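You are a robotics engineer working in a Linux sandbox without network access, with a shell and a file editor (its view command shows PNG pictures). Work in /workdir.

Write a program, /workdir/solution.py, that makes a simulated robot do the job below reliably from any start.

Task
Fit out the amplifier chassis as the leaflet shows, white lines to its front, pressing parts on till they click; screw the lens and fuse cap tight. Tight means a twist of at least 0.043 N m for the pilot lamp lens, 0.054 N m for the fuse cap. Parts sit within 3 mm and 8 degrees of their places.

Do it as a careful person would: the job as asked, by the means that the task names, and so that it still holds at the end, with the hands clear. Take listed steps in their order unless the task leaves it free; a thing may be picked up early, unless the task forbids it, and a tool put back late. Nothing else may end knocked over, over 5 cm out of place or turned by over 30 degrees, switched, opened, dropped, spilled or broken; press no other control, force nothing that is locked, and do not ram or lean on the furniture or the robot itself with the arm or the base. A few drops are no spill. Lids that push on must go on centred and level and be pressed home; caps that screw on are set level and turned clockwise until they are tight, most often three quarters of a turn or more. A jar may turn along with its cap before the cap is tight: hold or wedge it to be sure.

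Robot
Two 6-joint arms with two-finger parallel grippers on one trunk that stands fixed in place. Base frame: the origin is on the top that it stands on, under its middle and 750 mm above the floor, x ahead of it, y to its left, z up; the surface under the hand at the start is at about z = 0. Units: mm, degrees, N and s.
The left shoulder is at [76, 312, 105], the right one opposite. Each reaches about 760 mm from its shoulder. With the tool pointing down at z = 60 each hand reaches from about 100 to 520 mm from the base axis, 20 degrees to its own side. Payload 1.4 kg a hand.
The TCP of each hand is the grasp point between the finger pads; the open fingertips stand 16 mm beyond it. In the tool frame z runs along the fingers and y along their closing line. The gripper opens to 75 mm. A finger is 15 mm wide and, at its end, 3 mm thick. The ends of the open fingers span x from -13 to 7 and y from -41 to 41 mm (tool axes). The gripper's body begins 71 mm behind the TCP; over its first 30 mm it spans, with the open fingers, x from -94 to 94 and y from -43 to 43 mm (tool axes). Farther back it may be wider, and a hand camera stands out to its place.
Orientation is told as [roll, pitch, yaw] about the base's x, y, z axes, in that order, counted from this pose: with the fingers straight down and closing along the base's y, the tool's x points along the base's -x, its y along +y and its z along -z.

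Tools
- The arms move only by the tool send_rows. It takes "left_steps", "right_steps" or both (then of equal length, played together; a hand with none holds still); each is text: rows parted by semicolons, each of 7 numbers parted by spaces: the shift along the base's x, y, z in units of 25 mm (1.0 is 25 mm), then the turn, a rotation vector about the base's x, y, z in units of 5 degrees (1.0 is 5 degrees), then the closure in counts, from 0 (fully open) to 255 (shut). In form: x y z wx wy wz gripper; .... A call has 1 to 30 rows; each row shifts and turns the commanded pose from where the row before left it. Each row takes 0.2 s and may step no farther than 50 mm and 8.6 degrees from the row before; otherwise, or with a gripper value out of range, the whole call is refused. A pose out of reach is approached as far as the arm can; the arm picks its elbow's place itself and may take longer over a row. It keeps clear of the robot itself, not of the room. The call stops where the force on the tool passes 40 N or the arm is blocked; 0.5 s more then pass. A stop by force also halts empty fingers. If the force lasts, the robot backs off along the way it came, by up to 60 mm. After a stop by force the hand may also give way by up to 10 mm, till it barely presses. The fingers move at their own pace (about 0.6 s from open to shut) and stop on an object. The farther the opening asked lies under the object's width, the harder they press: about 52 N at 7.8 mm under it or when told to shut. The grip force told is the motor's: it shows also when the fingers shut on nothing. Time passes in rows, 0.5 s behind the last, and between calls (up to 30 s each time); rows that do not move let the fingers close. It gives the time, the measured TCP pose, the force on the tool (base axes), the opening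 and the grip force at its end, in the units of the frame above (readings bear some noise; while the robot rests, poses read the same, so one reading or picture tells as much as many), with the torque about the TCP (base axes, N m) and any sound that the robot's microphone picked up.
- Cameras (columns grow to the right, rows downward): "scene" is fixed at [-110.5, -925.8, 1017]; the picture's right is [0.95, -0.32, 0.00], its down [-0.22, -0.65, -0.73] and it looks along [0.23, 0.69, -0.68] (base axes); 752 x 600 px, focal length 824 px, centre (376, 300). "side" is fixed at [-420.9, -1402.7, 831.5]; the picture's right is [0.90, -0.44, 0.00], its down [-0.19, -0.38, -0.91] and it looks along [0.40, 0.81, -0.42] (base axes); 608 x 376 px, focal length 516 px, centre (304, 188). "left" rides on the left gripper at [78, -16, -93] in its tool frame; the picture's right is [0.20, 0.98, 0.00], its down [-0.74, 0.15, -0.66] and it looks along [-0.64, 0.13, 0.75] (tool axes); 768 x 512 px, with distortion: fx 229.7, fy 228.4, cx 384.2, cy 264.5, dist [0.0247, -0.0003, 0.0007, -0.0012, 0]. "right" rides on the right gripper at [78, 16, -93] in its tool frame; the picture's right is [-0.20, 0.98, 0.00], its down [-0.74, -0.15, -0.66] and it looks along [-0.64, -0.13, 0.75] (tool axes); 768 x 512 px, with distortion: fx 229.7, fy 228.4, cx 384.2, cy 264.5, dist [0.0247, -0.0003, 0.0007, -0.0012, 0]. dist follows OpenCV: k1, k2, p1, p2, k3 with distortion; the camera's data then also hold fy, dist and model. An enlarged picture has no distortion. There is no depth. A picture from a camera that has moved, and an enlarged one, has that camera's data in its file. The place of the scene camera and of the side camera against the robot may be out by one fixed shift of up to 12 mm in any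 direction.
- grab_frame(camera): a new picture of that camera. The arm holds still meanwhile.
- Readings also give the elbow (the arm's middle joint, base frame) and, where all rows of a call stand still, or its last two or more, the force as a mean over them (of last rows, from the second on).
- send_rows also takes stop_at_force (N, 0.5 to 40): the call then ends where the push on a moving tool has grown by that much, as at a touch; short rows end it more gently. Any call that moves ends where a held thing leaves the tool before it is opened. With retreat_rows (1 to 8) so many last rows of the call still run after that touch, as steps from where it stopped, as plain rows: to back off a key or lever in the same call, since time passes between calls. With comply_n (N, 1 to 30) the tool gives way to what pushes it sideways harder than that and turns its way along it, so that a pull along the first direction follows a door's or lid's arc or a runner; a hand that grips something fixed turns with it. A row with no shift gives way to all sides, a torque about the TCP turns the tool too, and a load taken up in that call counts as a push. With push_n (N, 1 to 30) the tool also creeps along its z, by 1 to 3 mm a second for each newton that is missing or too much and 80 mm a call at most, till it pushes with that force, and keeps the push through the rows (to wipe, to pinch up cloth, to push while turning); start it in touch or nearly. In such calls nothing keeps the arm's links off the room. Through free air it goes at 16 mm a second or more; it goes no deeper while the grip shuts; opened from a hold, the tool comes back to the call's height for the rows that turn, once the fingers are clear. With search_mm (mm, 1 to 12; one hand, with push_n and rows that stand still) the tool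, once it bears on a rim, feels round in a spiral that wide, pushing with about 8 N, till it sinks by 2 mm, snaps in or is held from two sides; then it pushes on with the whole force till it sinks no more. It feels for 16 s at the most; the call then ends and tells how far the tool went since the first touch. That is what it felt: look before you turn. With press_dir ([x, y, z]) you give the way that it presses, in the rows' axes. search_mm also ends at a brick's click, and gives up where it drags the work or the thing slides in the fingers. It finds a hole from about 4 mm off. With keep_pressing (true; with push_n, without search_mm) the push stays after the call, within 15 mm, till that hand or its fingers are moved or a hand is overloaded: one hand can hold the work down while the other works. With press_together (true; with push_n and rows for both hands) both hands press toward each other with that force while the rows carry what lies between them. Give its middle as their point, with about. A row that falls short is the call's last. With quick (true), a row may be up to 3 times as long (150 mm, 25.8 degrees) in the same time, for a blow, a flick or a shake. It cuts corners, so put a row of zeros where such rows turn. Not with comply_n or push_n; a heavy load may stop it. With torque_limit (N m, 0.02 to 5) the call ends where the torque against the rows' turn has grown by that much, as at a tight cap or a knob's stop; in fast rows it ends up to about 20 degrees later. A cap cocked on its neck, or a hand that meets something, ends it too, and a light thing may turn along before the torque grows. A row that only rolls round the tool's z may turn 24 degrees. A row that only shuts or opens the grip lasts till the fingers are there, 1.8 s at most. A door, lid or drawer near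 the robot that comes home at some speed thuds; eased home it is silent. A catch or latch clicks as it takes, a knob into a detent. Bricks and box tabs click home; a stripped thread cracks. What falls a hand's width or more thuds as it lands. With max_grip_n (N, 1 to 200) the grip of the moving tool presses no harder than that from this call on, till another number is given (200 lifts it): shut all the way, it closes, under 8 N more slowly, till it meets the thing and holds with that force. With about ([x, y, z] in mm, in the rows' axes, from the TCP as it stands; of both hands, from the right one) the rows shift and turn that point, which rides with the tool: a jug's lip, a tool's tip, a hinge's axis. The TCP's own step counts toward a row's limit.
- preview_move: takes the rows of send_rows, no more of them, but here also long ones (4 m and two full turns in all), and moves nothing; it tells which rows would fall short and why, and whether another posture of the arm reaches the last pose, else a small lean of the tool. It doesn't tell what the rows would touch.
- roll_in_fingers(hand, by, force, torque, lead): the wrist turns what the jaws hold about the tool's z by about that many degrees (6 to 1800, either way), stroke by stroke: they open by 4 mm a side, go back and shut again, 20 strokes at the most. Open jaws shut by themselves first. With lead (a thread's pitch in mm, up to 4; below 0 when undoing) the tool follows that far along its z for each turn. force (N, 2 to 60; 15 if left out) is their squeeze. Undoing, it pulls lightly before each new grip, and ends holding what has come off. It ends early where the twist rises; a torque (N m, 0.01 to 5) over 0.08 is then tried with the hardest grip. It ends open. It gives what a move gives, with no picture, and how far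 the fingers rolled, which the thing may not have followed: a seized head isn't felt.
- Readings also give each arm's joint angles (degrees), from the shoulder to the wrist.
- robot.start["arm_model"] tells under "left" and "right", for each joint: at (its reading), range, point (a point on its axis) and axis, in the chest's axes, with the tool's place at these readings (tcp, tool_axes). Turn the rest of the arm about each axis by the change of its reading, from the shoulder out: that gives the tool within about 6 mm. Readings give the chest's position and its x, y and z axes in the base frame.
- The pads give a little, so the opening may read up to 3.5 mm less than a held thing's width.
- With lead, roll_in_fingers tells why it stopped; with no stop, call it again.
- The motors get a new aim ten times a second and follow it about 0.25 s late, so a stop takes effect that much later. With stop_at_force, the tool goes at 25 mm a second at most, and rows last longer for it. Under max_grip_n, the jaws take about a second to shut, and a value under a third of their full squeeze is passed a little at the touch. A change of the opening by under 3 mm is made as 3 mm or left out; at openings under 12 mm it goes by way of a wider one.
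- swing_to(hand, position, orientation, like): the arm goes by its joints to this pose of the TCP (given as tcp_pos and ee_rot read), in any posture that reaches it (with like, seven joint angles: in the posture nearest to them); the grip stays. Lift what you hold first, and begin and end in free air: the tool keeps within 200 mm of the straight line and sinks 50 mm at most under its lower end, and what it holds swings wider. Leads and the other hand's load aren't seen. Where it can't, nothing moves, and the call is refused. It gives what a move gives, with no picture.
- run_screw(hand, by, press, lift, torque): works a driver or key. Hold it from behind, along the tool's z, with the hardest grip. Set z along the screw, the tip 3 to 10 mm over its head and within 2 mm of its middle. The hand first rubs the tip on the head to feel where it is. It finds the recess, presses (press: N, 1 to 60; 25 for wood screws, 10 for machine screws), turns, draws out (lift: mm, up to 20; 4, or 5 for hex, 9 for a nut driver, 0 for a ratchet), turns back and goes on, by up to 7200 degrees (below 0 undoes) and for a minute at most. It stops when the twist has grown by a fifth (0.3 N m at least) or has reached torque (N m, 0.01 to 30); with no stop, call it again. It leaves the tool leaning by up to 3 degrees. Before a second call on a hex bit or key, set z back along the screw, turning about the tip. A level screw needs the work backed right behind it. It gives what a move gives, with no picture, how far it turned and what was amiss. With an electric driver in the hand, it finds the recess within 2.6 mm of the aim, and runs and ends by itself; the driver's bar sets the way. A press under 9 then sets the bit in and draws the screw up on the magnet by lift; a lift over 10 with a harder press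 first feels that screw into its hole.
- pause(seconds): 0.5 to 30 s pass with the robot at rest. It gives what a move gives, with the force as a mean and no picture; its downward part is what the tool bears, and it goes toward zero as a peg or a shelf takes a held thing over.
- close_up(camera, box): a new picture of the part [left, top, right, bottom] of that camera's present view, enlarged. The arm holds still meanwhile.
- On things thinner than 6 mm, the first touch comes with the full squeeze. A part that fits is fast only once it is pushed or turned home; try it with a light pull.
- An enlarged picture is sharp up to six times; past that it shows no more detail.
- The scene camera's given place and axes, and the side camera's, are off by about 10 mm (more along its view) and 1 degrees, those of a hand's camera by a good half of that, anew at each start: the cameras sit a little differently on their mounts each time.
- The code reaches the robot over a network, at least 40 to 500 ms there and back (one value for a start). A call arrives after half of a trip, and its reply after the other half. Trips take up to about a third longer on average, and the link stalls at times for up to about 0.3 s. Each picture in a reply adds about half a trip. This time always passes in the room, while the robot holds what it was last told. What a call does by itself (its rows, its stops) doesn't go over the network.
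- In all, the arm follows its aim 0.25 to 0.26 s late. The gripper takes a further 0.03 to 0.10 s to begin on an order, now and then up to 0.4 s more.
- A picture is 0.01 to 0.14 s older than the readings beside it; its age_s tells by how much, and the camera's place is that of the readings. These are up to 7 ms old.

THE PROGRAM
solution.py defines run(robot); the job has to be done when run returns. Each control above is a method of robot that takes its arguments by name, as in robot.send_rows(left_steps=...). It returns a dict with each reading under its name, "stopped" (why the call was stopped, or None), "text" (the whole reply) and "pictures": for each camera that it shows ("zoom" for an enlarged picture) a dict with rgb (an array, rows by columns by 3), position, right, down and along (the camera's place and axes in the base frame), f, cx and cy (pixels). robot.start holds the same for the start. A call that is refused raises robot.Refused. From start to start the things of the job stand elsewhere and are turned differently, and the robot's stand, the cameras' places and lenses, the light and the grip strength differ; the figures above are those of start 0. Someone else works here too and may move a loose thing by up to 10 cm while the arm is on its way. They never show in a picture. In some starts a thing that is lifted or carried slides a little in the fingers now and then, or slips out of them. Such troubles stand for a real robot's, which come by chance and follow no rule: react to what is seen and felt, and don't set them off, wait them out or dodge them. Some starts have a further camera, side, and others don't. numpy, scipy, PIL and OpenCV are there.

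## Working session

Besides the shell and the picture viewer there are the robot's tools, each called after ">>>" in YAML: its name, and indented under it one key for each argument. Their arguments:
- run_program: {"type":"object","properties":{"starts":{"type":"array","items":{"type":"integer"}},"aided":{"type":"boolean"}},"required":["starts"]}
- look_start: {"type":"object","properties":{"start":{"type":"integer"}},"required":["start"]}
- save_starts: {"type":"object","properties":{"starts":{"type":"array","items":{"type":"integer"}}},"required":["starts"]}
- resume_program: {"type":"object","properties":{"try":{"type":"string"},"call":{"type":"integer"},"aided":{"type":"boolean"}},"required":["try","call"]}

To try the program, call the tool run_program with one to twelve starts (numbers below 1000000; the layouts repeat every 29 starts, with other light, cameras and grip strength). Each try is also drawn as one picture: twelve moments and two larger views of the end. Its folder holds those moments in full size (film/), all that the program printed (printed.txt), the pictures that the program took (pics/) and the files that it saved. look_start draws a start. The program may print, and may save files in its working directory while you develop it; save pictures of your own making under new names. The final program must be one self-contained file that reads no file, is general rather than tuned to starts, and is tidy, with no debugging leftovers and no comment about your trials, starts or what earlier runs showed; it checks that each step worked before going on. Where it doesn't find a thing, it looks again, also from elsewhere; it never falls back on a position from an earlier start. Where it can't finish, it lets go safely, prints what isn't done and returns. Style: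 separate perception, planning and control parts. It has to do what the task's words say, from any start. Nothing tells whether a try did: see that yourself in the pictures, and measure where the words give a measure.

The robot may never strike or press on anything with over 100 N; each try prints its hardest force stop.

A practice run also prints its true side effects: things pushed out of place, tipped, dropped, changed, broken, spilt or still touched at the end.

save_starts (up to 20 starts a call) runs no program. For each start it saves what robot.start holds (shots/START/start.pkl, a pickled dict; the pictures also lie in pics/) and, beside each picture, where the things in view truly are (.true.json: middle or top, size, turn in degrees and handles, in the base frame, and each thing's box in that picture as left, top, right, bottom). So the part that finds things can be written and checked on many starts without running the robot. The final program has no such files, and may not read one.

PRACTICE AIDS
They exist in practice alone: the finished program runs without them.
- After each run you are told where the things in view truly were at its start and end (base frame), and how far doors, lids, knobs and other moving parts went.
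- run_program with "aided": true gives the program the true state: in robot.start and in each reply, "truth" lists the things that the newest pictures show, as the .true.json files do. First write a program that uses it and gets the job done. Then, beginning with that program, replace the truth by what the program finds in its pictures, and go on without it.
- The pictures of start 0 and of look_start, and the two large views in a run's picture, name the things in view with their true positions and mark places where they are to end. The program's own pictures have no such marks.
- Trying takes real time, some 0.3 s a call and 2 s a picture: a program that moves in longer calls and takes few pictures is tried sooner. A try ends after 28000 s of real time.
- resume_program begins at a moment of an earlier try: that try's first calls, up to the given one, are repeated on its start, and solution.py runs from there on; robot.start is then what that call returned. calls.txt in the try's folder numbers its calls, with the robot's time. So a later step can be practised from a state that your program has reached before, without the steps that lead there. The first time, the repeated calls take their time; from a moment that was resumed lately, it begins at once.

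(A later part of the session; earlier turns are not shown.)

```bash
cd /workdir && cat src/d_scan.py src/e_find.py
```

```text
# ======================================================================================
# Perception: how well a part in a given pose explains a picture
# ======================================================================================

# Mean and spread of warmth (log red/blue), greenness and log brightness; then the share of
# places where what lies behind or round it shows instead.
COLOURS = {
    "mat": ((-0.33, 0.04, 4.3), (0.09, 0.04, 0.7), 0), "table": ((0.16, 0.03, 4.8), (0.11, 0.04, 0.65), 0),
    "wood": ((0.62, 0.08, 4.4), (0.2, 0.05, 0.7), 0), "strip": ((0.9, -0.4, 3.8), (0.3, 0.15, 0.6), 0),
    "steel": ((0.05, 0.02, 4.6), (0.13, 0.04, 0.65), 0.3), "metal": ((0.1, 0.02, 4.9), (0.12, 0.04, 0.5), 0.1),
    "black": ((0.12, 0.02, 3.4), (0.11, 0.05, 0.4), 0.03), "hole": ((0.0, 0.02, 3.1), (0.2, 0.05, 0.5), 0.2),
    "anode": ((0.06, 0.02, 4.3), (0.11, 0.04, 0.4), 0.05), "mica": ((0.12, 0.02, 4.8), (0.13, 0.04, 0.45), 0.2),
    "mirror": ((0.1, 0.02, 4.3), (0.25, 0.05, 0.7), 0.4), "pins": ((0.1, 0.02, 4.2), (0.15, 0.05, 0.6), 0.4),
    "red": ((1.25, -0.55, 3.9), (0.3, 0.16, 0.5), 0.02), "blue": ((-1.05, -0.2, 4.1), (0.3, 0.1, 0.55), 0.02),
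    "amber": ((1.35, 0.08, 4.3), (0.35, 0.12, 0.5), 0.02)}
MATERIALS = list(COLOURS)


class Probes:
    """Points on a kind of part, in axes that turn with the viewer: x toward it, z along the part.

    Patches tell the colour that is to be expected, edges a line along their tangent. Their weights,
    area and length as seen, are tabled by the angle between the part's axis and the viewer."""

    STEP = 5.0

    def __init__(self, kind):
        self.heights = np.array([0.0] + [h + 1e-3 * i for i, (h, _, _) in enumerate(kind.outline)])
        self.radii = np.array([0.0] + [r for _, r, _ in kind.outline])
        angles = np.radians(np.arange(0, 181, self.STEP))
        self.ways = np.column_stack([np.sin(angles), 0 * angles, np.cos(angles)])
        patches, edges = [], []
        corners = [(0.0, 0.0, None)] + kind.outline
        for (h0, r0, _), (h1, r1, material) in zip(corners[:-1], corners[1:]):
            length = math.hypot(h1 - h0, r1 - r0)
            count = math.ceil(length / 7)
            for t in (np.arange(count) + 0.5) / count:
                h, r = h0 + t * (h1 - h0), r0 + t * (r1 - r0)
                for u in map(level, range(18, 360, 36)):
                    normal = (u * (h1 - h0) - EZ * (r1 - r0)) / length
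                    patches.append((r * u + h * EZ, normal, 0.63 * r * length / count, MATERIALS.index(material)))
            edges += self._sides(h0, r0, h1, r1, 1.0, (1, 0.5, 0) if material == "pins" else (1,))
            if r1 > 0 and (material != "pins") and length > 1.5:
                edges += self._rim(h1, r1, 1.0)
        if kind.glass:
            low, high, r = kind.glass
            edges += self._sides(low, r, high, r, 0.6, (1,)) + self._rim(low, r, 0.4)
        points, normals, areas, materials = map(np.array, zip(*patches))
        weights = np.maximum(self.ways @ normals.T, 0) * areas * self._visible(points)
        used = weights.max(0) > 1
        self.patches, self.patch_weights, self.materials = self._padded(points[used]), weights[:, used].astype(np.float32), materials[used]
        points, tangents, lengths = map(np.array, zip(*edges))
        weights = np.sqrt(1.0001 - (self.ways @ tangents.T) ** 2) * lengths * self._visible(points)
        self.edges, self.edge_weights, self.tangents = self._padded(points), weights.astype(np.float32), tangents.astype(np.float32)

    @staticmethod
    def _padded(points):
        return np.column_stack([points, np.ones(len(points))]).astype(np.float32)

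    @staticmethod
    def _rim(h, r, strength):
        count = 8 if r < 7 else 14
        return [(r * u + h * EZ, cross(EZ, u), strength * 2 * math.pi * r / count) for u in map(level, np.arange(count) * 360 / count)]

    @staticmethod
    def _sides(h0, r0, h1, r1, strength, shares):
        if h1 - h0 < 2 or r0 - r1 > h1 - h0:
            return []
        count = math.ceil((h1 - h0) / 6)
        outs = {(math.sqrt(1 - s * s), sign * s, 0) for s in shares for sign in (1, -1)}
        return [((r0 + t * (r1 - r0)) * vec(*u) + (h0 + t * (h1 - h0)) * EZ, unit((r1 - r0) * vec(*u) + (h1 - h0) * EZ), strength * (h1 - h0) / count)
                for t in (np.arange(count) + 0.5) / count for u in sorted(outs)]

    def _visible(self, points):
        steps = np.geomspace(0.6, 90, 50)[:, None, None]
        seen = []
        for way in self.ways:
            p = points + steps * way
            seen.append(np.all(np.hypot(p[..., 0], p[..., 1]) > np.interp(p[..., 2], self.heights, self.radii, -1, -1) - 0.3, 0))
        return np.array(seen)


probes_of = functools.lru_cache(maxsize=None)(Probes)


def thin_edges(view):
    """One pixel wide edges, as the cosine and sine of twice their direction, fading where they are weak."""
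    smooth = np.log(view.blurred(1.1) + 14.0)
    gx, gy = (cv2.Sobel(smooth, -1, dx, 1 - dx, scale=0.125) for dx in (1, 0))
    mean = np.full((1, 3), 1 / 3, np.float32)
    a, b = cv2.transform(gy * gy - gx * gx, mean), cv2.transform(-2 * gx * gy, mean)
    power = np.hypot(a, b) + 1e-9
    nx, ny = cv2.polarToCart(None, cv2.phase(-a, -b) / 2)
    x, y = np.meshgrid(np.arange(view.width, dtype=np.float32), np.arange(view.height, dtype=np.float32))
    beside = np.maximum(*[cv2.remap(power, x + s * nx, y + s * ny, cv2.INTER_LINEAR) for s in (1, -1)])
    strength = (power > beside) * np.clip(np.log(power / 0.012 ** 2) / 3.2, 0, 1) / power
    return a * strength, b * strength


class Scan:
    """A picture made ready for finding parts at about a distance, against the room that is known."""

    CELL = 4
    BLURS = (2.4, 1.0, 0.4)

    def __init__(self, view, room, distance):
        self.view, self.scale = view, view.f[0] / distance
        self.size = (view.width // self.CELL, view.height // self.CELL)
        grid = (np.stack(np.meshgrid(*map(np.arange, self.size)), -1).reshape(-1, 2) + 0.5) * self.CELL
        solid, depth = (a.reshape(self.size[::-1]) for a in room.cast(view.eye[None], view.rays(grid)))
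        self.behind = np.array([MATERIALS.index(s.material) if s.material in COLOURS else -1 for s in room.solids])[solid]
        self.depth = depth.astype(np.float32)
        self.free = np.pad(np.ones(np.subtract(self.size[::-1], 2), np.float32), 1)
        self.cover(view.hand, 0.8)
        self.colour_maps = self._colour_maps()
        self.edge_maps = self._edge_maps()

    def cover(self, balls, spare=0.0):
        """Leaves out what these balls (x, y, z, radius) hide."""
        view = self.view
        c = apply(inv(view.T), balls[:, :3])
        for centre, ahead, radius in zip(view.pixels_of(c), c, balls[:, 3]):
            if ahead[2] > 0.5 * norm(ahead) > radius:
                size = (radius + spare) * view.f[0] * norm(ahead) / ahead[2] ** 2
                cv2.circle(self.free, tuple(int(v) for v in centre / self.CELL), round(size / self.CELL), 0, -1)

    def _colour_maps(self):
        """For each material, how much better it explains each place than the room behind does."""
        r, g, b = np.log(cv2.resize(self.view.rgb, self.size, interpolation=cv2.INTER_AREA).astype(np.float32) + 8).transpose(2, 0, 1)
        colour = np.stack([r - b, g - (r + b) / 2, (r + g + b) / 3], -1)
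        mat = (self.behind == 0) & (self.free > 0) & (colour[..., 0] < -0.12)
        if mat.sum() > 500:
            colour[..., :2] -= np.clip(np.median(colour[mat], 0) - COLOURS["mat"][0], -0.12, 0.12)[:2]
        odds = np.array([(1 + np.sum(((colour - np.float32(mean)) / np.float32(spread)) ** 2, -1) / 5) ** -4 / np.prod(spread)
                         for mean, spread, _ in COLOURS.values()])
        room = np.take_along_axis(odds, np.maximum(self.behind, 0)[None], 0)[0]
        room = np.where(self.behind < 0, 0.5 * odds[MATERIALS.index("table")] + 0.3 * odds[MATERIALS.index("black")] + 6, room) + 0.5
        shares = np.float32([share for _, _, share in COLOURS.values()])[:, None, None]
        return (np.clip(np.log((1 - shares) * (odds + 0.5) / room + shares), -2.5, 2.5) * self.free).astype(np.float32).reshape(-1, self.size[0])

    def _edge_maps(self):
        free = cv2.resize(self.free, (self.view.width, self.view.height))
        a, b = thin_edges(self.view)
        thin, maps = cv2.merge([a * free, b * free]), []
        for blur in self.BLURS:
            sigma = max(0.9, blur * self.scale)
            shrink = 2 ** int(min(2, math.log2(max(1, sigma / 1.2))))
            small = cv2.resize(thin, None, fx=1 / shrink, fy=1 / shrink, interpolation=cv2.INTER_AREA)
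            field = cv2.GaussianBlur(small, (0, 0), sigma / shrink) * (2.5 * sigma)
            field /= np.maximum(1, np.hypot(field[..., :1], field[..., 1:]) ** 0.7)
            maps.append((shrink, field))
        return maps

    def _look(self, points, frames):
        """The pixels of probes, their own directions, and whether nothing known hides them."""
        c = points @ frames
        n = c[..., :2] / np.maximum(c[..., 2:], 5)
        pixels = n * np.float32(self.view.f) + np.float32(self.view.centre)
        cells = np.clip(pixels / self.CELL - 0.5, 0, np.float32(self.size) - 1)
        reach = c[..., 2] * np.sqrt(1 + n[..., 0] ** 2 + n[..., 1] ** 2)
        seen = cv2.remap(self.free, cells, None, cv2.INTER_NEAREST) * (cv2.remap(self.depth, cells, None, cv2.INTER_NEAREST) > reach - 6)
        return pixels, cells, n, seen

    def worth(self, spots):
        """How well the picture shows what is round each spot; zero if it does not."""
        seen = self.whiteness(spots[:, None] + 25 * np.array([EX, -EX, EY, -EY, 0 * EX]))[1]
        return seen[:, 4] * seen.mean(1) ** 3 * unit(self.view.eye - spots)[:, 2] / np.linalg.norm(self.view.eye - spots, axis=1)

    def evidence(self, kind, middles, axes, sharpness):
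        """For many poses of a part: how much the picture speaks for each, and the share of its surface
        and the length of its edges that are in sight."""
        probes, view = probes_of(kind), self.view
        toward = unit(view.eye - middles)
        row = np.rint(np.degrees(np.arccos(np.clip(np.sum(axes * toward, 1), -1, 1))) / probes.STEP).astype(int)
        side = unit(np.cross(axes, toward + 1e-6 * EX))
        frames = np.float32(np.stack([np.cross(side, axes), side, axes, middles - axes * kind.length / 2 - view.eye], 1) @ view.T[:3, :3])
        _, cells, _, seen = self._look(probes.patches, frames)
        cells[..., 1] += probes.materials * self.size[1]
        weights = probes.patch_weights[row]
        colours = np.sum(cv2.remap(self.colour_maps, cells, None, cv2.INTER_LINEAR) * seen * weights, 1)
        shown = np.sum(seen * weights, 1) / weights.sum(1)
        pixels, _, n, seen = self._look(probes.edges, frames)
        t = probes.tangents @ frames[:, :3]
        dx, dy = t[..., 0] - n[..., 0] * t[..., 2], t[..., 1] - n[..., 1] * t[..., 2]
        shrink, field = self.edge_maps[sharpness]
        found = cv2.remap(field, pixels / shrink - 0.5, None, cv2.INTER_LINEAR)
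        along = (found[..., 0] * (dx * dx - dy * dy) + found[..., 1] * 2 * dx * dy) / (dx * dx + dy * dy + 1e-6)
        lengths = seen * probes.edge_weights[row]
        lines = np.sum((along - (0.3, 0.22, 0.15)[sharpness]) * lengths, 1)
        return lines + (0.08, 0.06, 0.03)[sharpness] * colours, shown, lengths.sum(1)

    def whiteness(self, points):
        """The logarithm of the weakest colour at points, and whether they are in sight."""
        local = np.float32(apply(inv(self.view.T), points.reshape(len(points), -1, 3)))
        pixels, _, _, seen = self._look(local, np.eye(3, dtype=np.float32))
        white = np.log(self.view.sample(pixels, self.view.rgb).min(-1) + 10.0)
        return white.reshape(points.shape[:-1]), seen.reshape(points.shape[:-1])


# ======================================================================================
# Perception: finding the parts, their exact poses and their white lines
# ======================================================================================


CONVINCING = 0.31


class Ground:
    """The height of what a part can rest on, all over the bench."""

    CORNER, SIZE = vec(-260, -640), (520, 1280)

    def __init__(self):
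        x, y = np.meshgrid(*[corner + 0.5 + np.arange(size) for corner, size in zip(self.CORNER, self.SIZE)], indexing="ij")
        self.map = np.zeros(self.SIZE, np.float32)
        for solid in floors() + fixtures():
            dx, dy = np.abs(x - solid.T[0, 3]), np.abs(y - solid.T[1, 3])
            over = np.hypot(dx, dy) < solid.half[0] if solid.round else (dx < solid.half[0]) & (dy < solid.half[1])
            self.map[over] = np.maximum(self.map[over], solid.T[2, 3] + solid.half[2])
        self.furniture = Room(furniture())
        for holes, radius in ((BIG_HOLES, 12.5), (SMALL_HOLES, 8.5), ([FUSE_STAND], 6.0)):
            for hole in holes:
                self.map[np.hypot(x - hole[0], y - hole[1]) < radius] = MAT_TOP

    def under(self, points):
        cells = np.clip(points[..., :2] - self.CORNER, 0, np.subtract(self.SIZE, 1)).astype(int)
        return self.map[cells[..., 0], cells[..., 1]]

    def gap(self, kind, middles, axes):
        """How far each pose of a part hangs over the ground; below zero it is sunk in."""
        down = unit(axes * axes[:, 2:] - EZ + 1e-4 * EX)
        points = hull_of(kind) @ np.stack([down, np.cross(axes, down), axes], 1) + middles[:, None]
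        return (points[..., 2] - self.under(points)).min(1)


@functools.lru_cache(maxsize=None)
def hull_of(kind):
    """Points on a part's surface, counted from its middle."""
    rings = [(h, r) for h, r, _ in kind.outline if r > 0.55 * kind.radius or h == 0]
    if kind.glass:
        rings += [(h, kind.glass[2]) for h in np.linspace(*kind.glass[:2], 5)]
    rings += [((h0 + h1) / 2 + d, r0) for (h0, r0, _), (h1, r1, _) in zip(kind.outline, kind.outline[1:]) if h1 - h0 > 40 for d in (-15, 0, 15)]
    return np.array([r * level(a) + (h - kind.length / 2) * EZ for h, r in rings for a in (0, 60, -60, 180)])


def support_for(kind, middles, axes, scans, sharpness):
    """How much the pictures speak for each pose, per picture that shows it."""
    total, shown, _ = np.sum([scan.evidence(kind, middles, axes, sharpness) for scan in scans], 0)
    return total / (shown + 0.4)


def likeness(part, scans):
    """How much the pictures speak for a part, per millimetre of its edges; over CONVINCING it is there."""
    total, _, length = np.sum([scan.evidence(part.kind, part.middle[None], part.axis[None], 1) for scan in scans], 0)
    return float(total[0] / (length[0] + 25))


def refine(part, scans, ground, shift, lean, sharpnesses, draws=120):
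    """A resting part, moved by about this shift and lean to where it fits the pictures best."""
    kind, middle, R = part.kind, part.middle, part.T[:3, :3]
    for sharpness in sharpnesses:
        def poses(changes):
            return middle + changes[:, :3], unit(R[:, 2] + changes[:, 3:] @ R[:, :2].T)

        def score(changes):
            middles, axes = poses(changes)
            gap = ground.gap(kind, middles, axes)
            return support_for(kind, middles, axes, scans, sharpness) - 0.25 * kind.length * np.log(1 + (gap / 2) ** 2)

        change, fit = best_guess(score, np.diag(vec(shift, shift, shift / 2, *np.radians([lean, lean]))), 2 * draws, 4, draws)
        (middle,), (axis,) = poses(change[None])
        R, shift, lean = frame_on_axis(axis, R[:, 0]), shift * 0.4, lean * 0.4
    return placed(kind, middle, axis, R[:, 0], fit)


def settled(part, scans, ground, shift, lean, sharpnesses, draws=120):
    """Like refine, but a part is taken to stand quite upright unless the pictures clearly deny it."""
    free = refine(part, scans, ground, shift, lean, sharpnesses, draws)
    if free.tilt > 25:
        return free
    top = free.at(0.8 * free.kind.length)
    upright = placed(part.kind, top - 0.3 * part.kind.length * EZ, EZ, free.T[:3, 0])
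    upright = refine(upright, scans, ground, max(shift / 2, free.tilt / 8), 0, sharpnesses, draws // 2)
    upright.score *= 1.15
    return max(free, upright, key=lambda p: p.score)


def rough_poses(kind, spots, ground):
    """Every way that a part may stand, lean or lie over these spots, as middles and axes."""
    axes = [EZ] + [level(a) for a in range(0, 360, 20 if kind.length > 30 else 30)]
    axes += [unit(level(a) + steep * EZ) for steep in (1, 2.6) for a in range(0, 360, 45)] if kind.pins[0] else [-EZ]
    axes = np.repeat(axes, len(spots), 0)
    middles = np.resize(spots, axes.shape)
    feet = middles - axes * kind.length * 0.4
    level_with = np.where(axes[:, 2] > 0.1, ground.under(feet), np.minimum(ground.under(middles), (ground.under(feet) + ground.under(2 * middles - feet)) / 2 + 5))
    middles[:, 2] = level_with + np.abs(axes[:, 2]) * kind.length / 2 + np.hypot(axes[:, 0], axes[:, 1]) * kind.radius * (1 - 0.6 * axes[:, 2])
    return middles, axes


def candidates(kind, count, area, scans, ground):
    """The most likely poses of a kind of part at so many places within an area, fitted to the pictures."""
    spots = np.stack(np.meshgrid(np.arange(area[0], area[1], 4.5), np.arange(area[2], area[3], 4.5), [10.0]), -1).reshape(-1, 3)
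    spots[:, 2] += ground.under(spots)
    spots = spots[ground.furniture.distances(spots).min(1) > 0]
    worth = np.array([scan.worth(spots) for scan in scans]) if len(spots) else np.zeros((len(scans), 0))
    middles, axes = [], []
    for i, scan in enumerate(scans):
        own = spots[(worth.argmax(0) == i) & (worth[i] > 0)]
        if len(own):
            m, a = rough_poses(kind, own, ground)
            score = np.concatenate([scan.evidence(kind, m[k:k + 1500], a[k:k + 1500], 0)[0] for k in range(0, len(m), 1500)])
            best = np.argsort(-score)[:len(score) // 40 + 20]
            middles.append(m[best])
            axes.append(a[best])
    if not middles:
        return []
    middles, axes = np.concatenate(middles), np.concatenate(axes)
    score = support_for(kind, middles, axes, scans, 0)
    found = []
    for _ in range(count):
        if score.max() < 5:
            break
        near = np.linalg.norm(middles - middles[score.argmax()], axis=1) < 9 + 0.25 * kind.length
        local, tried = score * near, []
        while len(tried) < 4 and local.max() > 0.45 * score.max():
            k = local.argmax()
            tried.append(refine(placed(kind, middles[k], axes[k]), scans, ground, 3.5, 10 * (axes[k, 2] < 1), [0], 40))
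            local[axes @ axes[k] > 0.75] = 0
        found += [settled(part, scans, ground, 1.6, 5, [1], 60) for part in sorted(tried, key=lambda p: -p.score)[:2]]
        score[near] = 0
    return found


def overlap(a, b):
    """How deep two parts are sunk into each other."""
    balls = a.balls()
    return float((balls[:, 3] - Room(b.solids()).distances(balls[:, :3]).min(1)).max())


def find_parts(wanted, area, scans, ground, known=()):
    """Up to the wanted number of each kind of part within an area, other than the known ones.

    The most convincing is taken first, and what it hides no longer speaks for any other."""
    options = [part for kind, count in wanted.items() if count for part in candidates(kind, count + 3, area, scans, ground)]
    found = []
    while True:
        options = [part for part in options if sum(other.kind is part.kind for other in found) < wanted[part.kind]
                   and ground.furniture.distances(part.middle[None]).min() > 0.4 * part.kind.radius
                   and all(overlap(part, other) < 5 for other in found[-1:] or known)]
        merits = [likeness(part, scans) for part in options]
        merits = [part.score * min(merit, 0.8) * (merit > CONVINCING) for part, merit in zip(options, merits)]
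        if max(merits, default=0) < 8:
            return found
        part = settled(options[np.argmax(merits)], scans, ground, 1.2, 3, (1, 2), 80)
        find_line(part, scans)
        found.append(part)
        for scan in scans:
            scan.cover(part.balls())


def find_again(part, scan, ground):
    """Brings a resting part's pose up to date from a close picture; False if it is not there."""
    kind, (x, y, _) = part.kind, part.middle
    options = [settled(part, [scan], ground, 2.5, 4, (0, 1), 80)]
    if likeness(options[0], [scan]) < 0.6:
        options += candidates(kind, 1, (x - 27, x + 28, y - 27, y + 28), [scan], ground)
    best = max(options, key=lambda option: option.score)
    if not kind.pins[0]:
        reverse = settled(placed(kind, best.middle, -best.axis), [scan], ground, 1.2, 2, (1,), 50)
        best = reverse if reverse.score > best.score + 4 else best
    if likeness(best, [scan]) < CONVINCING:
        return False
    best = settled(best, [scan], ground, 0.8, 2, (2,), 80)
    part.line_seen &= norm(best.middle - part.middle) < 4
    part.T = pose(frame_on_axis(best.axis, part.T[:3, 0]), best.T[:3, 3])
    find_line(part, [scan])
    return True


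def find_in_hand(part, tool, scan):
    """Brings a held part's pose up to date from a picture; gives whether it has clearly slid."""
    kind, R = part.kind, tool[:3, :3]
    to_middle = (part.middle - apply(tool, 6 * EZ)) @ part.axis
    pivot, leans = part.middle - to_middle * part.axis, np.array([cross(R[:, 1], part.axis), R[:, 1]])

    def fit(spread, sharpnesses, start):
        def poses(changes):
            axes = unit(part.axis + np.radians(changes[:, 3:]) @ leans)
            return pivot + changes[:, :3] @ R.T + to_middle * axes, axes

        def score(changes):
            return scan.evidence(kind, *poses(changes), sharpness)[0] - 2 * np.sum((changes / spread) ** 2, 1)

        for step, sharpness in enumerate(sharpnesses):
            start = start + best_guess(lambda c: score(start + c), np.diag(spread) * 0.4 ** step, 300, 4, 100)[0]
        (middle,), (axis,) = poses(start[None])
        return placed(kind, middle, axis, part.T[:3, 0], float(score(start[None])[0]))

    kept = fit(vec(1.2, 0.4, 0.9, 1.6, 0.6), (1, 2), np.zeros(5))
    moved = fit(vec(5, 0.4, 7, 9, 0.6), (0, 1, 2), np.zeros(5))
    slid = moved.score > kept.score + 0.25 * max(kept.score, 40)
    part.T = (moved if slid else kept).T
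    find_line(part, [scan])
    return slid


def line_evidence(part, scan, angles, shifts):
    """For the white line at each angle round a part (rows) and shifted aside (columns):
    how strongly it shows there, and how well that place is seen."""
    R = part.T[:3, :3]
    out = np.array([R @ level(a) for a in angles])[:, None, None, None]
    aside = np.cross(part.axis, out)
    total = weight = 0.0
    for (h0, r0), (h1, r1), width, contrast in part.kind.line:
        heights, radii = (np.linspace(a, b, 7)[:, None, None] for a, b in ((h0, h1), (r0, r1)))
        across = width * vec(-1.15, -0.33, 0.33, 1.15)[:, None] + shifts[:, None, None, None] * (h0 == h1)
        on_side = float(h0 != h1)
        points = part.T[:3, 3] + heights * part.axis + (radii - on_side * across ** 2 / (2 * r1)) * out + across * aside
        normals = unit(out + across / r1 * aside) if on_side else part.axis
        white, seen = scan.whiteness(points)
        facing = np.sum(unit(scan.view.eye - points) * normals, -1)
        sight = (seen * np.clip((facing - 0.12) * 4, 0, 1)).min(-1) * min(1.0, contrast) ** 0.5
        ridge = np.clip((white[..., 1:3].mean(-1) - white[..., ::3].max(-1)) / contrast, -0.3, 2.0)
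        total, weight = total + np.mean(ridge * sight, -1), weight + sight.mean(-1)
    return total, weight


def find_line(part, scans):
    """Turns a part's x to its white line if the pictures show it, else to the side that they show least."""
    if not part.kind.line:
        return
    angles, shifts = np.arange(0, 360, 1.5), np.linspace(-0.8, 0.8, 9)
    total, weight = np.sum([line_evidence(part, scan, angles, shifts) for scan in scans], 0)
    strength = ndimage.gaussian_filter1d(total / (weight + 0.15), 1.5, axis=0, mode="wrap") - 0.12 * shifts ** 2
    sight = weight[:, 4]
    if strength.max() > 0.5:
        part.T, part.line_seen = part.T @ pose(rot(EZ * angles[strength.max(1).argmax()])), True
    elif sight[0] > 0.5 or not part.line_seen:
        likely = ndimage.gaussian_filter1d(np.exp(-6 * sight) * (2 + np.cos(np.radians(angles))), 20, mode="wrap")
        part.T, part.line_seen = part.T @ pose(rot(EZ * angles[likely.argmax()])), False
```

```bash
cd /workdir && cat src/f_paths.py src/g_moves.py
```

```text
# ======================================================================================
# Planning: the arm's shape, clear paths and places to look from
# ======================================================================================

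OPEN = 75.0


def finger_edge(z):
    """The x of a finger's sloping edge; its straight edge is at x = 7 and its tip at z = 16."""
    return np.interp(z, (-50, -40, -20, 0, 8, 16), (-95, -68, -44, -24, -13, -8))


@functools.lru_cache(maxsize=None)
def hand_balls(gap, side):
    """Balls (x, y, z, radius in the tool frame) that fill the fingers, the gripper and its camera."""
    balls = []
    for z in (15.5, 10, 4, -3, -11, -20, -30, -41, -53):
        r = np.interp(z, (-55, -30, -10, 0, 7, 16), (22, 13, 8, 5.5, 4.4, 3)) / 2
        far = finger_edge(z)
        for x in np.linspace(7 - r, far + r, 1 + math.ceil((7 - far - 2 * r) / max(5, 1.6 * r))):
            balls += [(x, s * (gap / 2 + r), z, r) for s in (1, -1)]
    wide = max(45, gap / 2 + 25) - 12
    balls += [(x, y, -77, 12.5) for x in np.linspace(-83, -5, 5) for y in np.linspace(-wide, wide, 6)]
    balls += [(-44, 0, z, 31) for z in (-105, -130, -155, -178)]
    balls += [(-15 + 93 * t, -16 * side * t, -118, 10) for t in np.linspace(0, 1, 7)]
    return np.array(balls + [(88, -16 * side, -103, 20)], float)


@functools.lru_cache(maxsize=None)
def hand_groups(gap, side):
    """The hand's balls and the wrist in groups of neighbours, the larger the farther they are from the fingertips."""
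    balls = np.concatenate([hand_balls(gap, side), [(-44, 0, -225, 42)]])
    balls[:, 3] += 0.03 * np.maximum(np.hypot(balls[:, 0], balls[:, 2] - 8) - 15, 0)
    groups = [balls]
    while len(groups) < 16:
        group = groups.pop(int(np.argmax([np.ptp(g[:, :3], axis=0).max() * len(g) ** 0.5 for g in groups])))
        along = group[:, np.ptp(group[:, :3], axis=0).argmax()]
        groups += [group[along <= along.mean()], group[along > along.mean()]]
    return np.array([np.resize(group, (max(map(len, groups)), 4)) for group in groups])


class Clearance:
    """How far an arm, with its fingers at a gap and a load (balls in the tool frame), keeps from a room."""

    LEVERS = np.radians(vec(430, 430, 380, 260, 190, 110))

    def __init__(self, model, room, gap, load=None):
        self.model, self.room = model, room
        self.balls = hand_balls(round(gap), model.kinematics.sign_of_side)
        if load is not None:
            self.balls = np.concatenate([self.balls, load])

    def of_hand(self, T):
        return float((self.room.distances(apply(T, self.balls[:, :3])).min(1) - self.balls[:, 3]).min())

    def of_arm(self, q):
        (shoulder, elbow, wrist, root), T = self.model.chain(q)
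        links = np.concatenate([np.linspace(elbow, wrist, 7), [(wrist + root) / 2]])
        hand = apply(T, self.balls[:, :3])
        own = np.hypot(*(hand - shoulder)[:, :2].T) - self.balls[:, 3] - 45
        clear = self.room.distances(np.concatenate([hand, links])).min(1)
        clear -= np.concatenate([self.balls[:, 3], np.full(len(links), 38.0)])
        return float(min(clear.min(), own.min()))

    def travel(self, a, b):
        """About the farthest that any point of the hand goes between two postures."""
        return norm((b - a) * self.LEVERS)


def plan_path(clearance, start, goal, margin=16.0):
    """Postures from start to goal, clear of the room between each and the next; None if none are found.

    Close to either end the path may come as near to things as that end does."""
    ends = [(q, min(clearance.of_arm(q) - 1.0, margin)) for q in (start, goal)]

    def spare(q):
        wanted = min([margin] + [clear + 0.2 * clearance.travel(q, end) for end, clear in ends])
        return clearance.of_arm(q) - wanted

    def reach(a, b):
        """How much of the way from a to b is free."""
        length, done = clearance.travel(a, b), 0.0
        room = spare(a)
        while done < length:
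            ahead = min(length, done + max(7.0, 0.8 * room))
            room = spare(a + (b - a) * ahead / length)
            if room < 0:
                return done / length
            done = ahead
        return 1.0

    if reach(start, goal) == 1.0:
        return [start, goal]
    random = np.random.default_rng(0)
    kinematics = clearance.model.kinematics
    low = np.maximum(np.minimum(start, goal) - (25, 35, 45, 50, 30, 50), kinematics.low + 5)
    high = np.minimum(np.maximum(start, goal) + (25, 12, 20, 20, 30, 50), kinematics.high - 5)
    trees = [[[start]], [[goal]]]
    for attempt in range(500):
        target, tips = random.uniform(low, high), []
        for tree in trees[::1 if attempt % 2 else -1]:
            branch = min(tree, key=lambda path: clearance.travel(path[-1], target))
            share = reach(branch[-1], target)
            if share == 0:
                break
            target = branch[-1] + (target - branch[-1]) * (share if share == 1 else 0.85 * share)
            tree.append(branch + [target])
            tips.append(share)
        if len(tips) == 2 and tips[1] == 1.0:
            return shorten(trees[0][-1] + trees[1][-1][-2::-1], clearance, reach, random)
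    return None


def shorten(path, clearance, reach, random):
    """Drops corners of a path and draws the others in, as far as it stays clear."""
    for attempt in range(12):
        i = 1
        while i < len(path) - 1:
            before, corner, after = path[i - 1:i + 2]
            if attempt % 4 == 0 and reach(before, after) == 1.0:
                del path[i]
                continue
            middle = before + (after - before) * random.uniform(0.2, 0.8)
            drawn = corner + (middle - corner) * random.uniform(0.0, 0.7, 6)
            if reach(before, drawn) == 1.0 and reach(drawn, after) == 1.0:
                path[i] = drawn
            i += 1
    return path


def tool_turns(tilts, yaw_step):
    """Orientations of the tool: pointing down or leaning by these angles, at every heading."""
    leans = [rot(level(a) * tilt) for tilt in tilts for a in range(0, 360, 45 if tilt else 360)]
    return np.array([lean @ rot(EZ * yaw) @ TOOL_DOWN for lean in leans for yaw in range(0, 360, yaw_step)])


LOOKING_TURNS = tool_turns((0, 10, 20, 30, 42), 15)


def viewpoint(clearance, now, eye, target, margin=22.0, heading_wanted=None):
    """A clear posture, close to the present one, with the camera at eye and the target well in its picture."""
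    model = clearance.model
    lens = vec(CAMERA_AT[0], -16 * model.kinematics.sign_of_side, CAMERA_AT[2])
    way = unit(target - eye) @ LOOKING_TURNS
    down = np.degrees(np.arctan2(-way[:, 0], way[:, 2]))
    across = np.degrees(np.arcsin(way[:, 1]))
    off_centre = np.hypot((down - 14) / 9, across / 22)
    poses = np.array([pose(R, eye - R @ lens) for R in LOOKING_TURNS[off_centre < 1]]).reshape(-1, 4, 4)
    postures = model.rough_joints(poses)
    cost = np.linalg.norm((postures - now) * clearance.LEVERS, axis=1) + 110 * off_centre[off_centre < 1]
    if heading_wanted is not None:
        cost += 8 * np.abs(wrap(np.degrees(np.arctan2(-poses[:, 1, 0], -poses[:, 0, 0])) - heading_wanted))
    reached = model.kinematics.margin(postures) > 5
    return next((q for q in postures[reached][np.argsort(cost[reached])][:40] if clearance.of_arm(q) > margin), None)


# ======================================================================================
# Planning: the next move for a part. It goes to its seat if one hold suits both ends. Else it
# is stood upright where a hand can take it from above, or first laid down where that can be done.
# All costs are in the same units, of which one more move costs MOVE.
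# ======================================================================================

MOVE = 12.0
SPINS = np.arange(0, 360, 15)
TURNS = np.array([pose(rot(EZ * angle)) for angle in SPINS])
SUMS = (np.arange(len(SPINS))[:, None] + np.arange(len(SPINS))) % len(SPINS)


class Holds:
    """The ways to hold a kind of part, short of a turn round its axis.

    For each: the tool's pose in the part's frame, how far it leans from the axis, the gap and a cost."""

    def __init__(self, kind):
        heights = np.arange(0.25, kind.length, 0.5)
        step = 1.5 if kind.length < 35 else 7.0
        found = []
        for lean in [0] + [sign * lean for lean in (12, 25, 40, 50, 57, 66, 78, 90, 105, 120) for sign in (1, -1)]:
            sideways = abs(lean) > 30
            for height in np.arange(kind.length - 2, 2, -step * (2 if sideways and step < 2 else 1)):
                for deep in (11, 6.5) if sideways else (11,):
                    tool = pose(rot(EY * lean) @ TOOL_DOWN, height * EZ) @ pose(p=(1, 0, -deep))
                    x, _, z = apply(inv(tool), np.outer(heights, EZ)).T
                    radii = kind.girth(heights) * ((z < 16) & (x < 7) & (x > finger_edge(z)))
                    touched = heights[radii > radii.max() - 0.5]
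                    if len(touched) >= 8 and z.min() > -48 and abs(np.clip(height, touched[0], touched[-1]) - height) < 4:
                        cost = 60 / min(len(touched), 50) + 0.7 * (sideways and deep > 8) + 5 * (radii.max() < 0.7 * kind.radius)
                        cost += sideways * abs(touched.mean() - kind.length / 2) / 25 + abs(lean) / 200
                        found.append((tool, abs(lean), 2 * radii.max(), cost))
        self.tools, self.leans, self.gaps, self.costs = map(np.array, zip(*found))


holds_of = functools.lru_cache(maxsize=None)(Holds)


def way_back(kind, grip):
    """How far the tool has to draw back from a grip for its fingertips to be well off the part."""
    if angle_between(grip[:3, 2], -EZ) > 30:
        return 38.0
    return kind.length - grip[2, 3] + 16 + 8


class Move:
    """An arm takes a part with the tool at grip, in the part's frame, and brings it to the pose place."""

    def __init__(self, cost, arm=None, part=None, grip=None, gap=0.0, opening=0.0, place=None):
        self.cost, self.arm, self.part, self.grip = cost, arm, part, grip
        self.gap, self.opening, self.place, self.seated = gap, opening, place, False


def cheapest(moves):
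    return min(moves, key=lambda move: move.cost, default=Move(np.inf))


class Planner:
    """Plans for one part and its seat. rooms holds what each arm has to keep clear of.

    whim spreads the costs at random, so that a move that has failed need not be chosen again."""

    def __init__(self, rooms, ground, part, seat, spare, whim, random):
        self.rooms, self.ground, self.part, self.seat = rooms, ground, part, seat
        self.kind, self.holds = part.kind, holds_of(part.kind)
        self.opening, self.whim, self.random = 2 * part.kind.radius + spare, whim, random
        self.takes = {}
        straight = np.flatnonzero(self.holds.leans <= (0 if seat.lead else 12 if seat.pressed else 25))
        self.fits = {arm: self._fits(arm, straight) for arm in rooms}

    def _strain(self, arm, tools, among=True):
        """The cost of having the open hand at each of these poses; infinite where it cannot be."""
        margin = arm.kinematics.margin(arm.model.rough_joints(tools))
        able = (margin > 5) & among
        groups = hand_groups(round(self.opening), arm.kinematics.sign_of_side)
        clear = self.rooms[arm].least_distance(tools[able], groups, 6.0)
        strain = np.full(able.shape, np.inf)
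        strain[able] = np.where(clear > 0.7, 3 / (np.abs(clear) + 0.7) - 0.45, np.inf)
        return strain + 0.25 * np.maximum(13 - margin, 0)

    def _table(self, arm, T, chosen, rise=25.0):
        """The costs of the chosen holds (rows) at each turn (columns) on the part at a pose.

        The hand also has to rise from there and to draw back along its fingers."""
        tools = T @ TURNS @ self.holds.tools[chosen, None]
        back, raised = tools.copy(), tools.copy()
        back[..., 3] -= tools[..., 2] * np.array([way_back(self.kind, grip) for grip in self.holds.tools[chosen]])[:, None, None]
        raised[..., 2, 3] += rise
        margin = np.minimum(*[arm.kinematics.margin(arm.model.rough_joints(poses)) for poses in (back, raised)])
        table = self._strain(arm, tools, margin > 4) + 0.2 * np.maximum(9 - margin, 0)
        return table + self.whim * self.random.random(table.shape), back

    def _fits(self, arm, chosen):
        """The holds with which an arm can seat the part, and their costs."""
        seat = self.seat
        table = self._table(arm, seat.pose(seat.home), chosen, seat.clear + 7 - seat.home)[0]
        table += (self.holds.costs + self.holds.leans / 8)[chosen, None]
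        if seat.lead:
            sweep = np.isfinite(table).sum(1, keepdims=True) * 15
            table += np.where(sweep < 75, np.inf, 1500 / np.maximum(sweep, 1) - 6)
        elif self.kind.pins[0] and self.kind.line:
            table += 1.5 * (np.abs(wrap(SPINS - 180)) > 50)
        best = np.argsort(table.min(1))[:8]
        best = best[np.isfinite(table[best].min(1))]
        return chosen[best], table[best]

    def _takes(self, arm):
        """The costs of all holds on the part where it is."""
        if arm not in self.takes:
            table, back = self._table(arm, self.part.T, np.arange(len(self.holds.costs)))
            self.takes[arm] = table + 0.3 * self._strain(arm, back, np.isfinite(table)) + self.holds.costs[:, None]
        return self.takes[arm]

    def _move(self, arm, chosen, table, T, future):
        """The best move to the pose T, or to a turn of it, with the future costs of each turn."""
        if not len(chosen):
            return Move(np.inf)
        total = self._takes(arm)[chosen, :, None] + table[:, SUMS] + future
        row, spin, turn = np.unravel_index(total.argmin(), total.shape)
        hold = chosen[row]
        return Move(total.min(), arm, self.part, TURNS[spin] @ self.holds.tools[hold], self.holds.gaps[hold],
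                    self.opening, T @ TURNS[turn])

    def _best_takes(self, arm, count, leans=(0, 180)):
        costs = np.where((self.holds.leans >= leans[0]) & (self.holds.leans <= leans[1]), self._takes(arm).min(1), np.inf)
        rank = costs + 0.5 * np.array([np.sum((self.holds.leans == lean) & (costs < cost)) for lean, cost in zip(self.holds.leans, costs)])
        best = np.argsort(rank)[:count]
        return best[np.isfinite(costs[best])]

    def to_seat(self):
        turns = np.where(SPINS == 0, 0.0, np.inf if self.kind.line else 0.0)
        move = cheapest(self._move(arm, *self.fits[arm], self.seat.pose(self.seat.home), turns) for arm in self.rooms)
        move.seated = True
        return move

    def _onward(self, spot):
        """For the part upright at a spot, at each turn: the cost of getting it to its seat from there."""
        costs = np.full(len(SPINS), 2 * MOVE + norm(spot - self.seat.place) / 25)
        for arm, (chosen, fit) in self.fits.items():
            if len(chosen):
                table = self._table(arm, pose(p=spot), chosen)[0]
                costs = np.minimum(costs, (fit[:, :, None] + table[:, SUMS]).min((0, 1)))
        if not self.kind.line:
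            return np.full(len(SPINS), MOVE + costs.min())
        return MOVE + ndimage.gaussian_filter1d(costs, 1 if self.part.line_seen else 2.5, mode="wrap")

    def _spots(self, arm, size, count):
        """Free, flat places of this radius in an arm's reach, the best first, each with a cost."""
        spots = np.stack(np.meshgrid(np.arange(-170, 131, 15.0), np.arange(-500, 521, 15.0), [0.0]), -1).reshape(-1, 3)
        spots[:, 2] = self.ground.under(spots)
        around = self.ground.under(spots[:, None] + (size + 4) * np.array([level(a) for a in range(0, 360, 30)]))
        spots = spots[np.all(around == spots[:, 2:], 1) & np.isin(spots[:, 2], (0, MAT_TOP, CHASSIS_TOP))]
        out = np.linalg.norm(spots - arm.model.on_bench(arm.kinematics.base * (1, 1, 0)), axis=1)
        spots = spots[(out > 150) & (out < 480)]
        room = self.rooms[arm]
        beside = np.array([s.T[2, 3] + s.half[2] for s in room.solids]) > spots[:, 2:] + 1
        free = np.where(beside, room.distances(spots + 12 * EZ), np.inf).min(1) - size
        costs = 0.05 * np.maximum(35 - free, 0) + 1.2 * (spots[:, 2] == 0) + 2.5 * (spots[:, 2] == CHASSIS_TOP)
        costs += np.linalg.norm(spots - self.part.middle, axis=1) / 250 + np.linalg.norm(spots - self.seat.place, axis=1) / 400
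        picked = []
        for i in np.argsort(costs)[free[np.argsort(costs)] > 9]:
            if len(picked) < count and all(norm(spots[i] - spot) > 40 for spot, _ in picked):
                picked.append((spots[i], costs[i]))
        return picked

    def upright(self):
        best = Move(np.inf)
        for arm in self.rooms:
            chosen = self._best_takes(arm, 28)
            least = self._takes(arm).min() + MOVE + min(fit.min(initial=np.inf) for _, fit in self.fits.values())
            for spot, cost in self._spots(arm, self.kind.radius, 50) if len(chosen) else []:
                if cost + least > best.cost - 0.8:
                    break
                table = self._table(arm, pose(p=spot), chosen)[0]
                if np.isfinite(table).any():
                    best = cheapest([best, self._move(arm, chosen, table, pose(p=spot), self._onward(spot) + cost)])
        return best

    def laid_down(self):
        """The best move that leaves the part lying so that the same arm can stand it up."""
        holds, best = self.holds, Move(np.inf)
        leaning = np.flatnonzero((holds.leans >= 50) & (holds.leans <= 57))
        leaning = leaning[np.argsort(holds.costs[leaning])][:24]
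        for arm in self.rooms:
            chosen = self._best_takes(arm, 10, (40, 180))
            if not len(chosen):
                continue
            stands = [self._table(arm, pose(p=spot), leaning)[0].min(1) + cost for spot, cost in self._spots(arm, self.kind.radius, 14)]
            stands = np.min(stands, 0) + holds.costs[leaning]
            raising = np.argsort(stands)[:8]
            for spot, cost in self._spots(arm, self.kind.length / 2, 8):
                for angle in range(0, 360, 30):
                    T = placed(self.kind, spot + self.kind.radius * EZ, level(angle), EZ).T
                    table = self._table(arm, T, chosen)[0]
                    if np.isfinite(table).any():
                        onward = (self._table(arm, T, leaning[raising])[0].min(1) + stands[raising]).min()
                        best = cheapest([best, self._move(arm, chosen, table, T, 2.5 * MOVE + cost + min(onward, 2 * MOVE))])
        return best

    def can_be_taken(self):
        return any(np.isfinite(self._takes(arm)).any() for arm in self.rooms)
```

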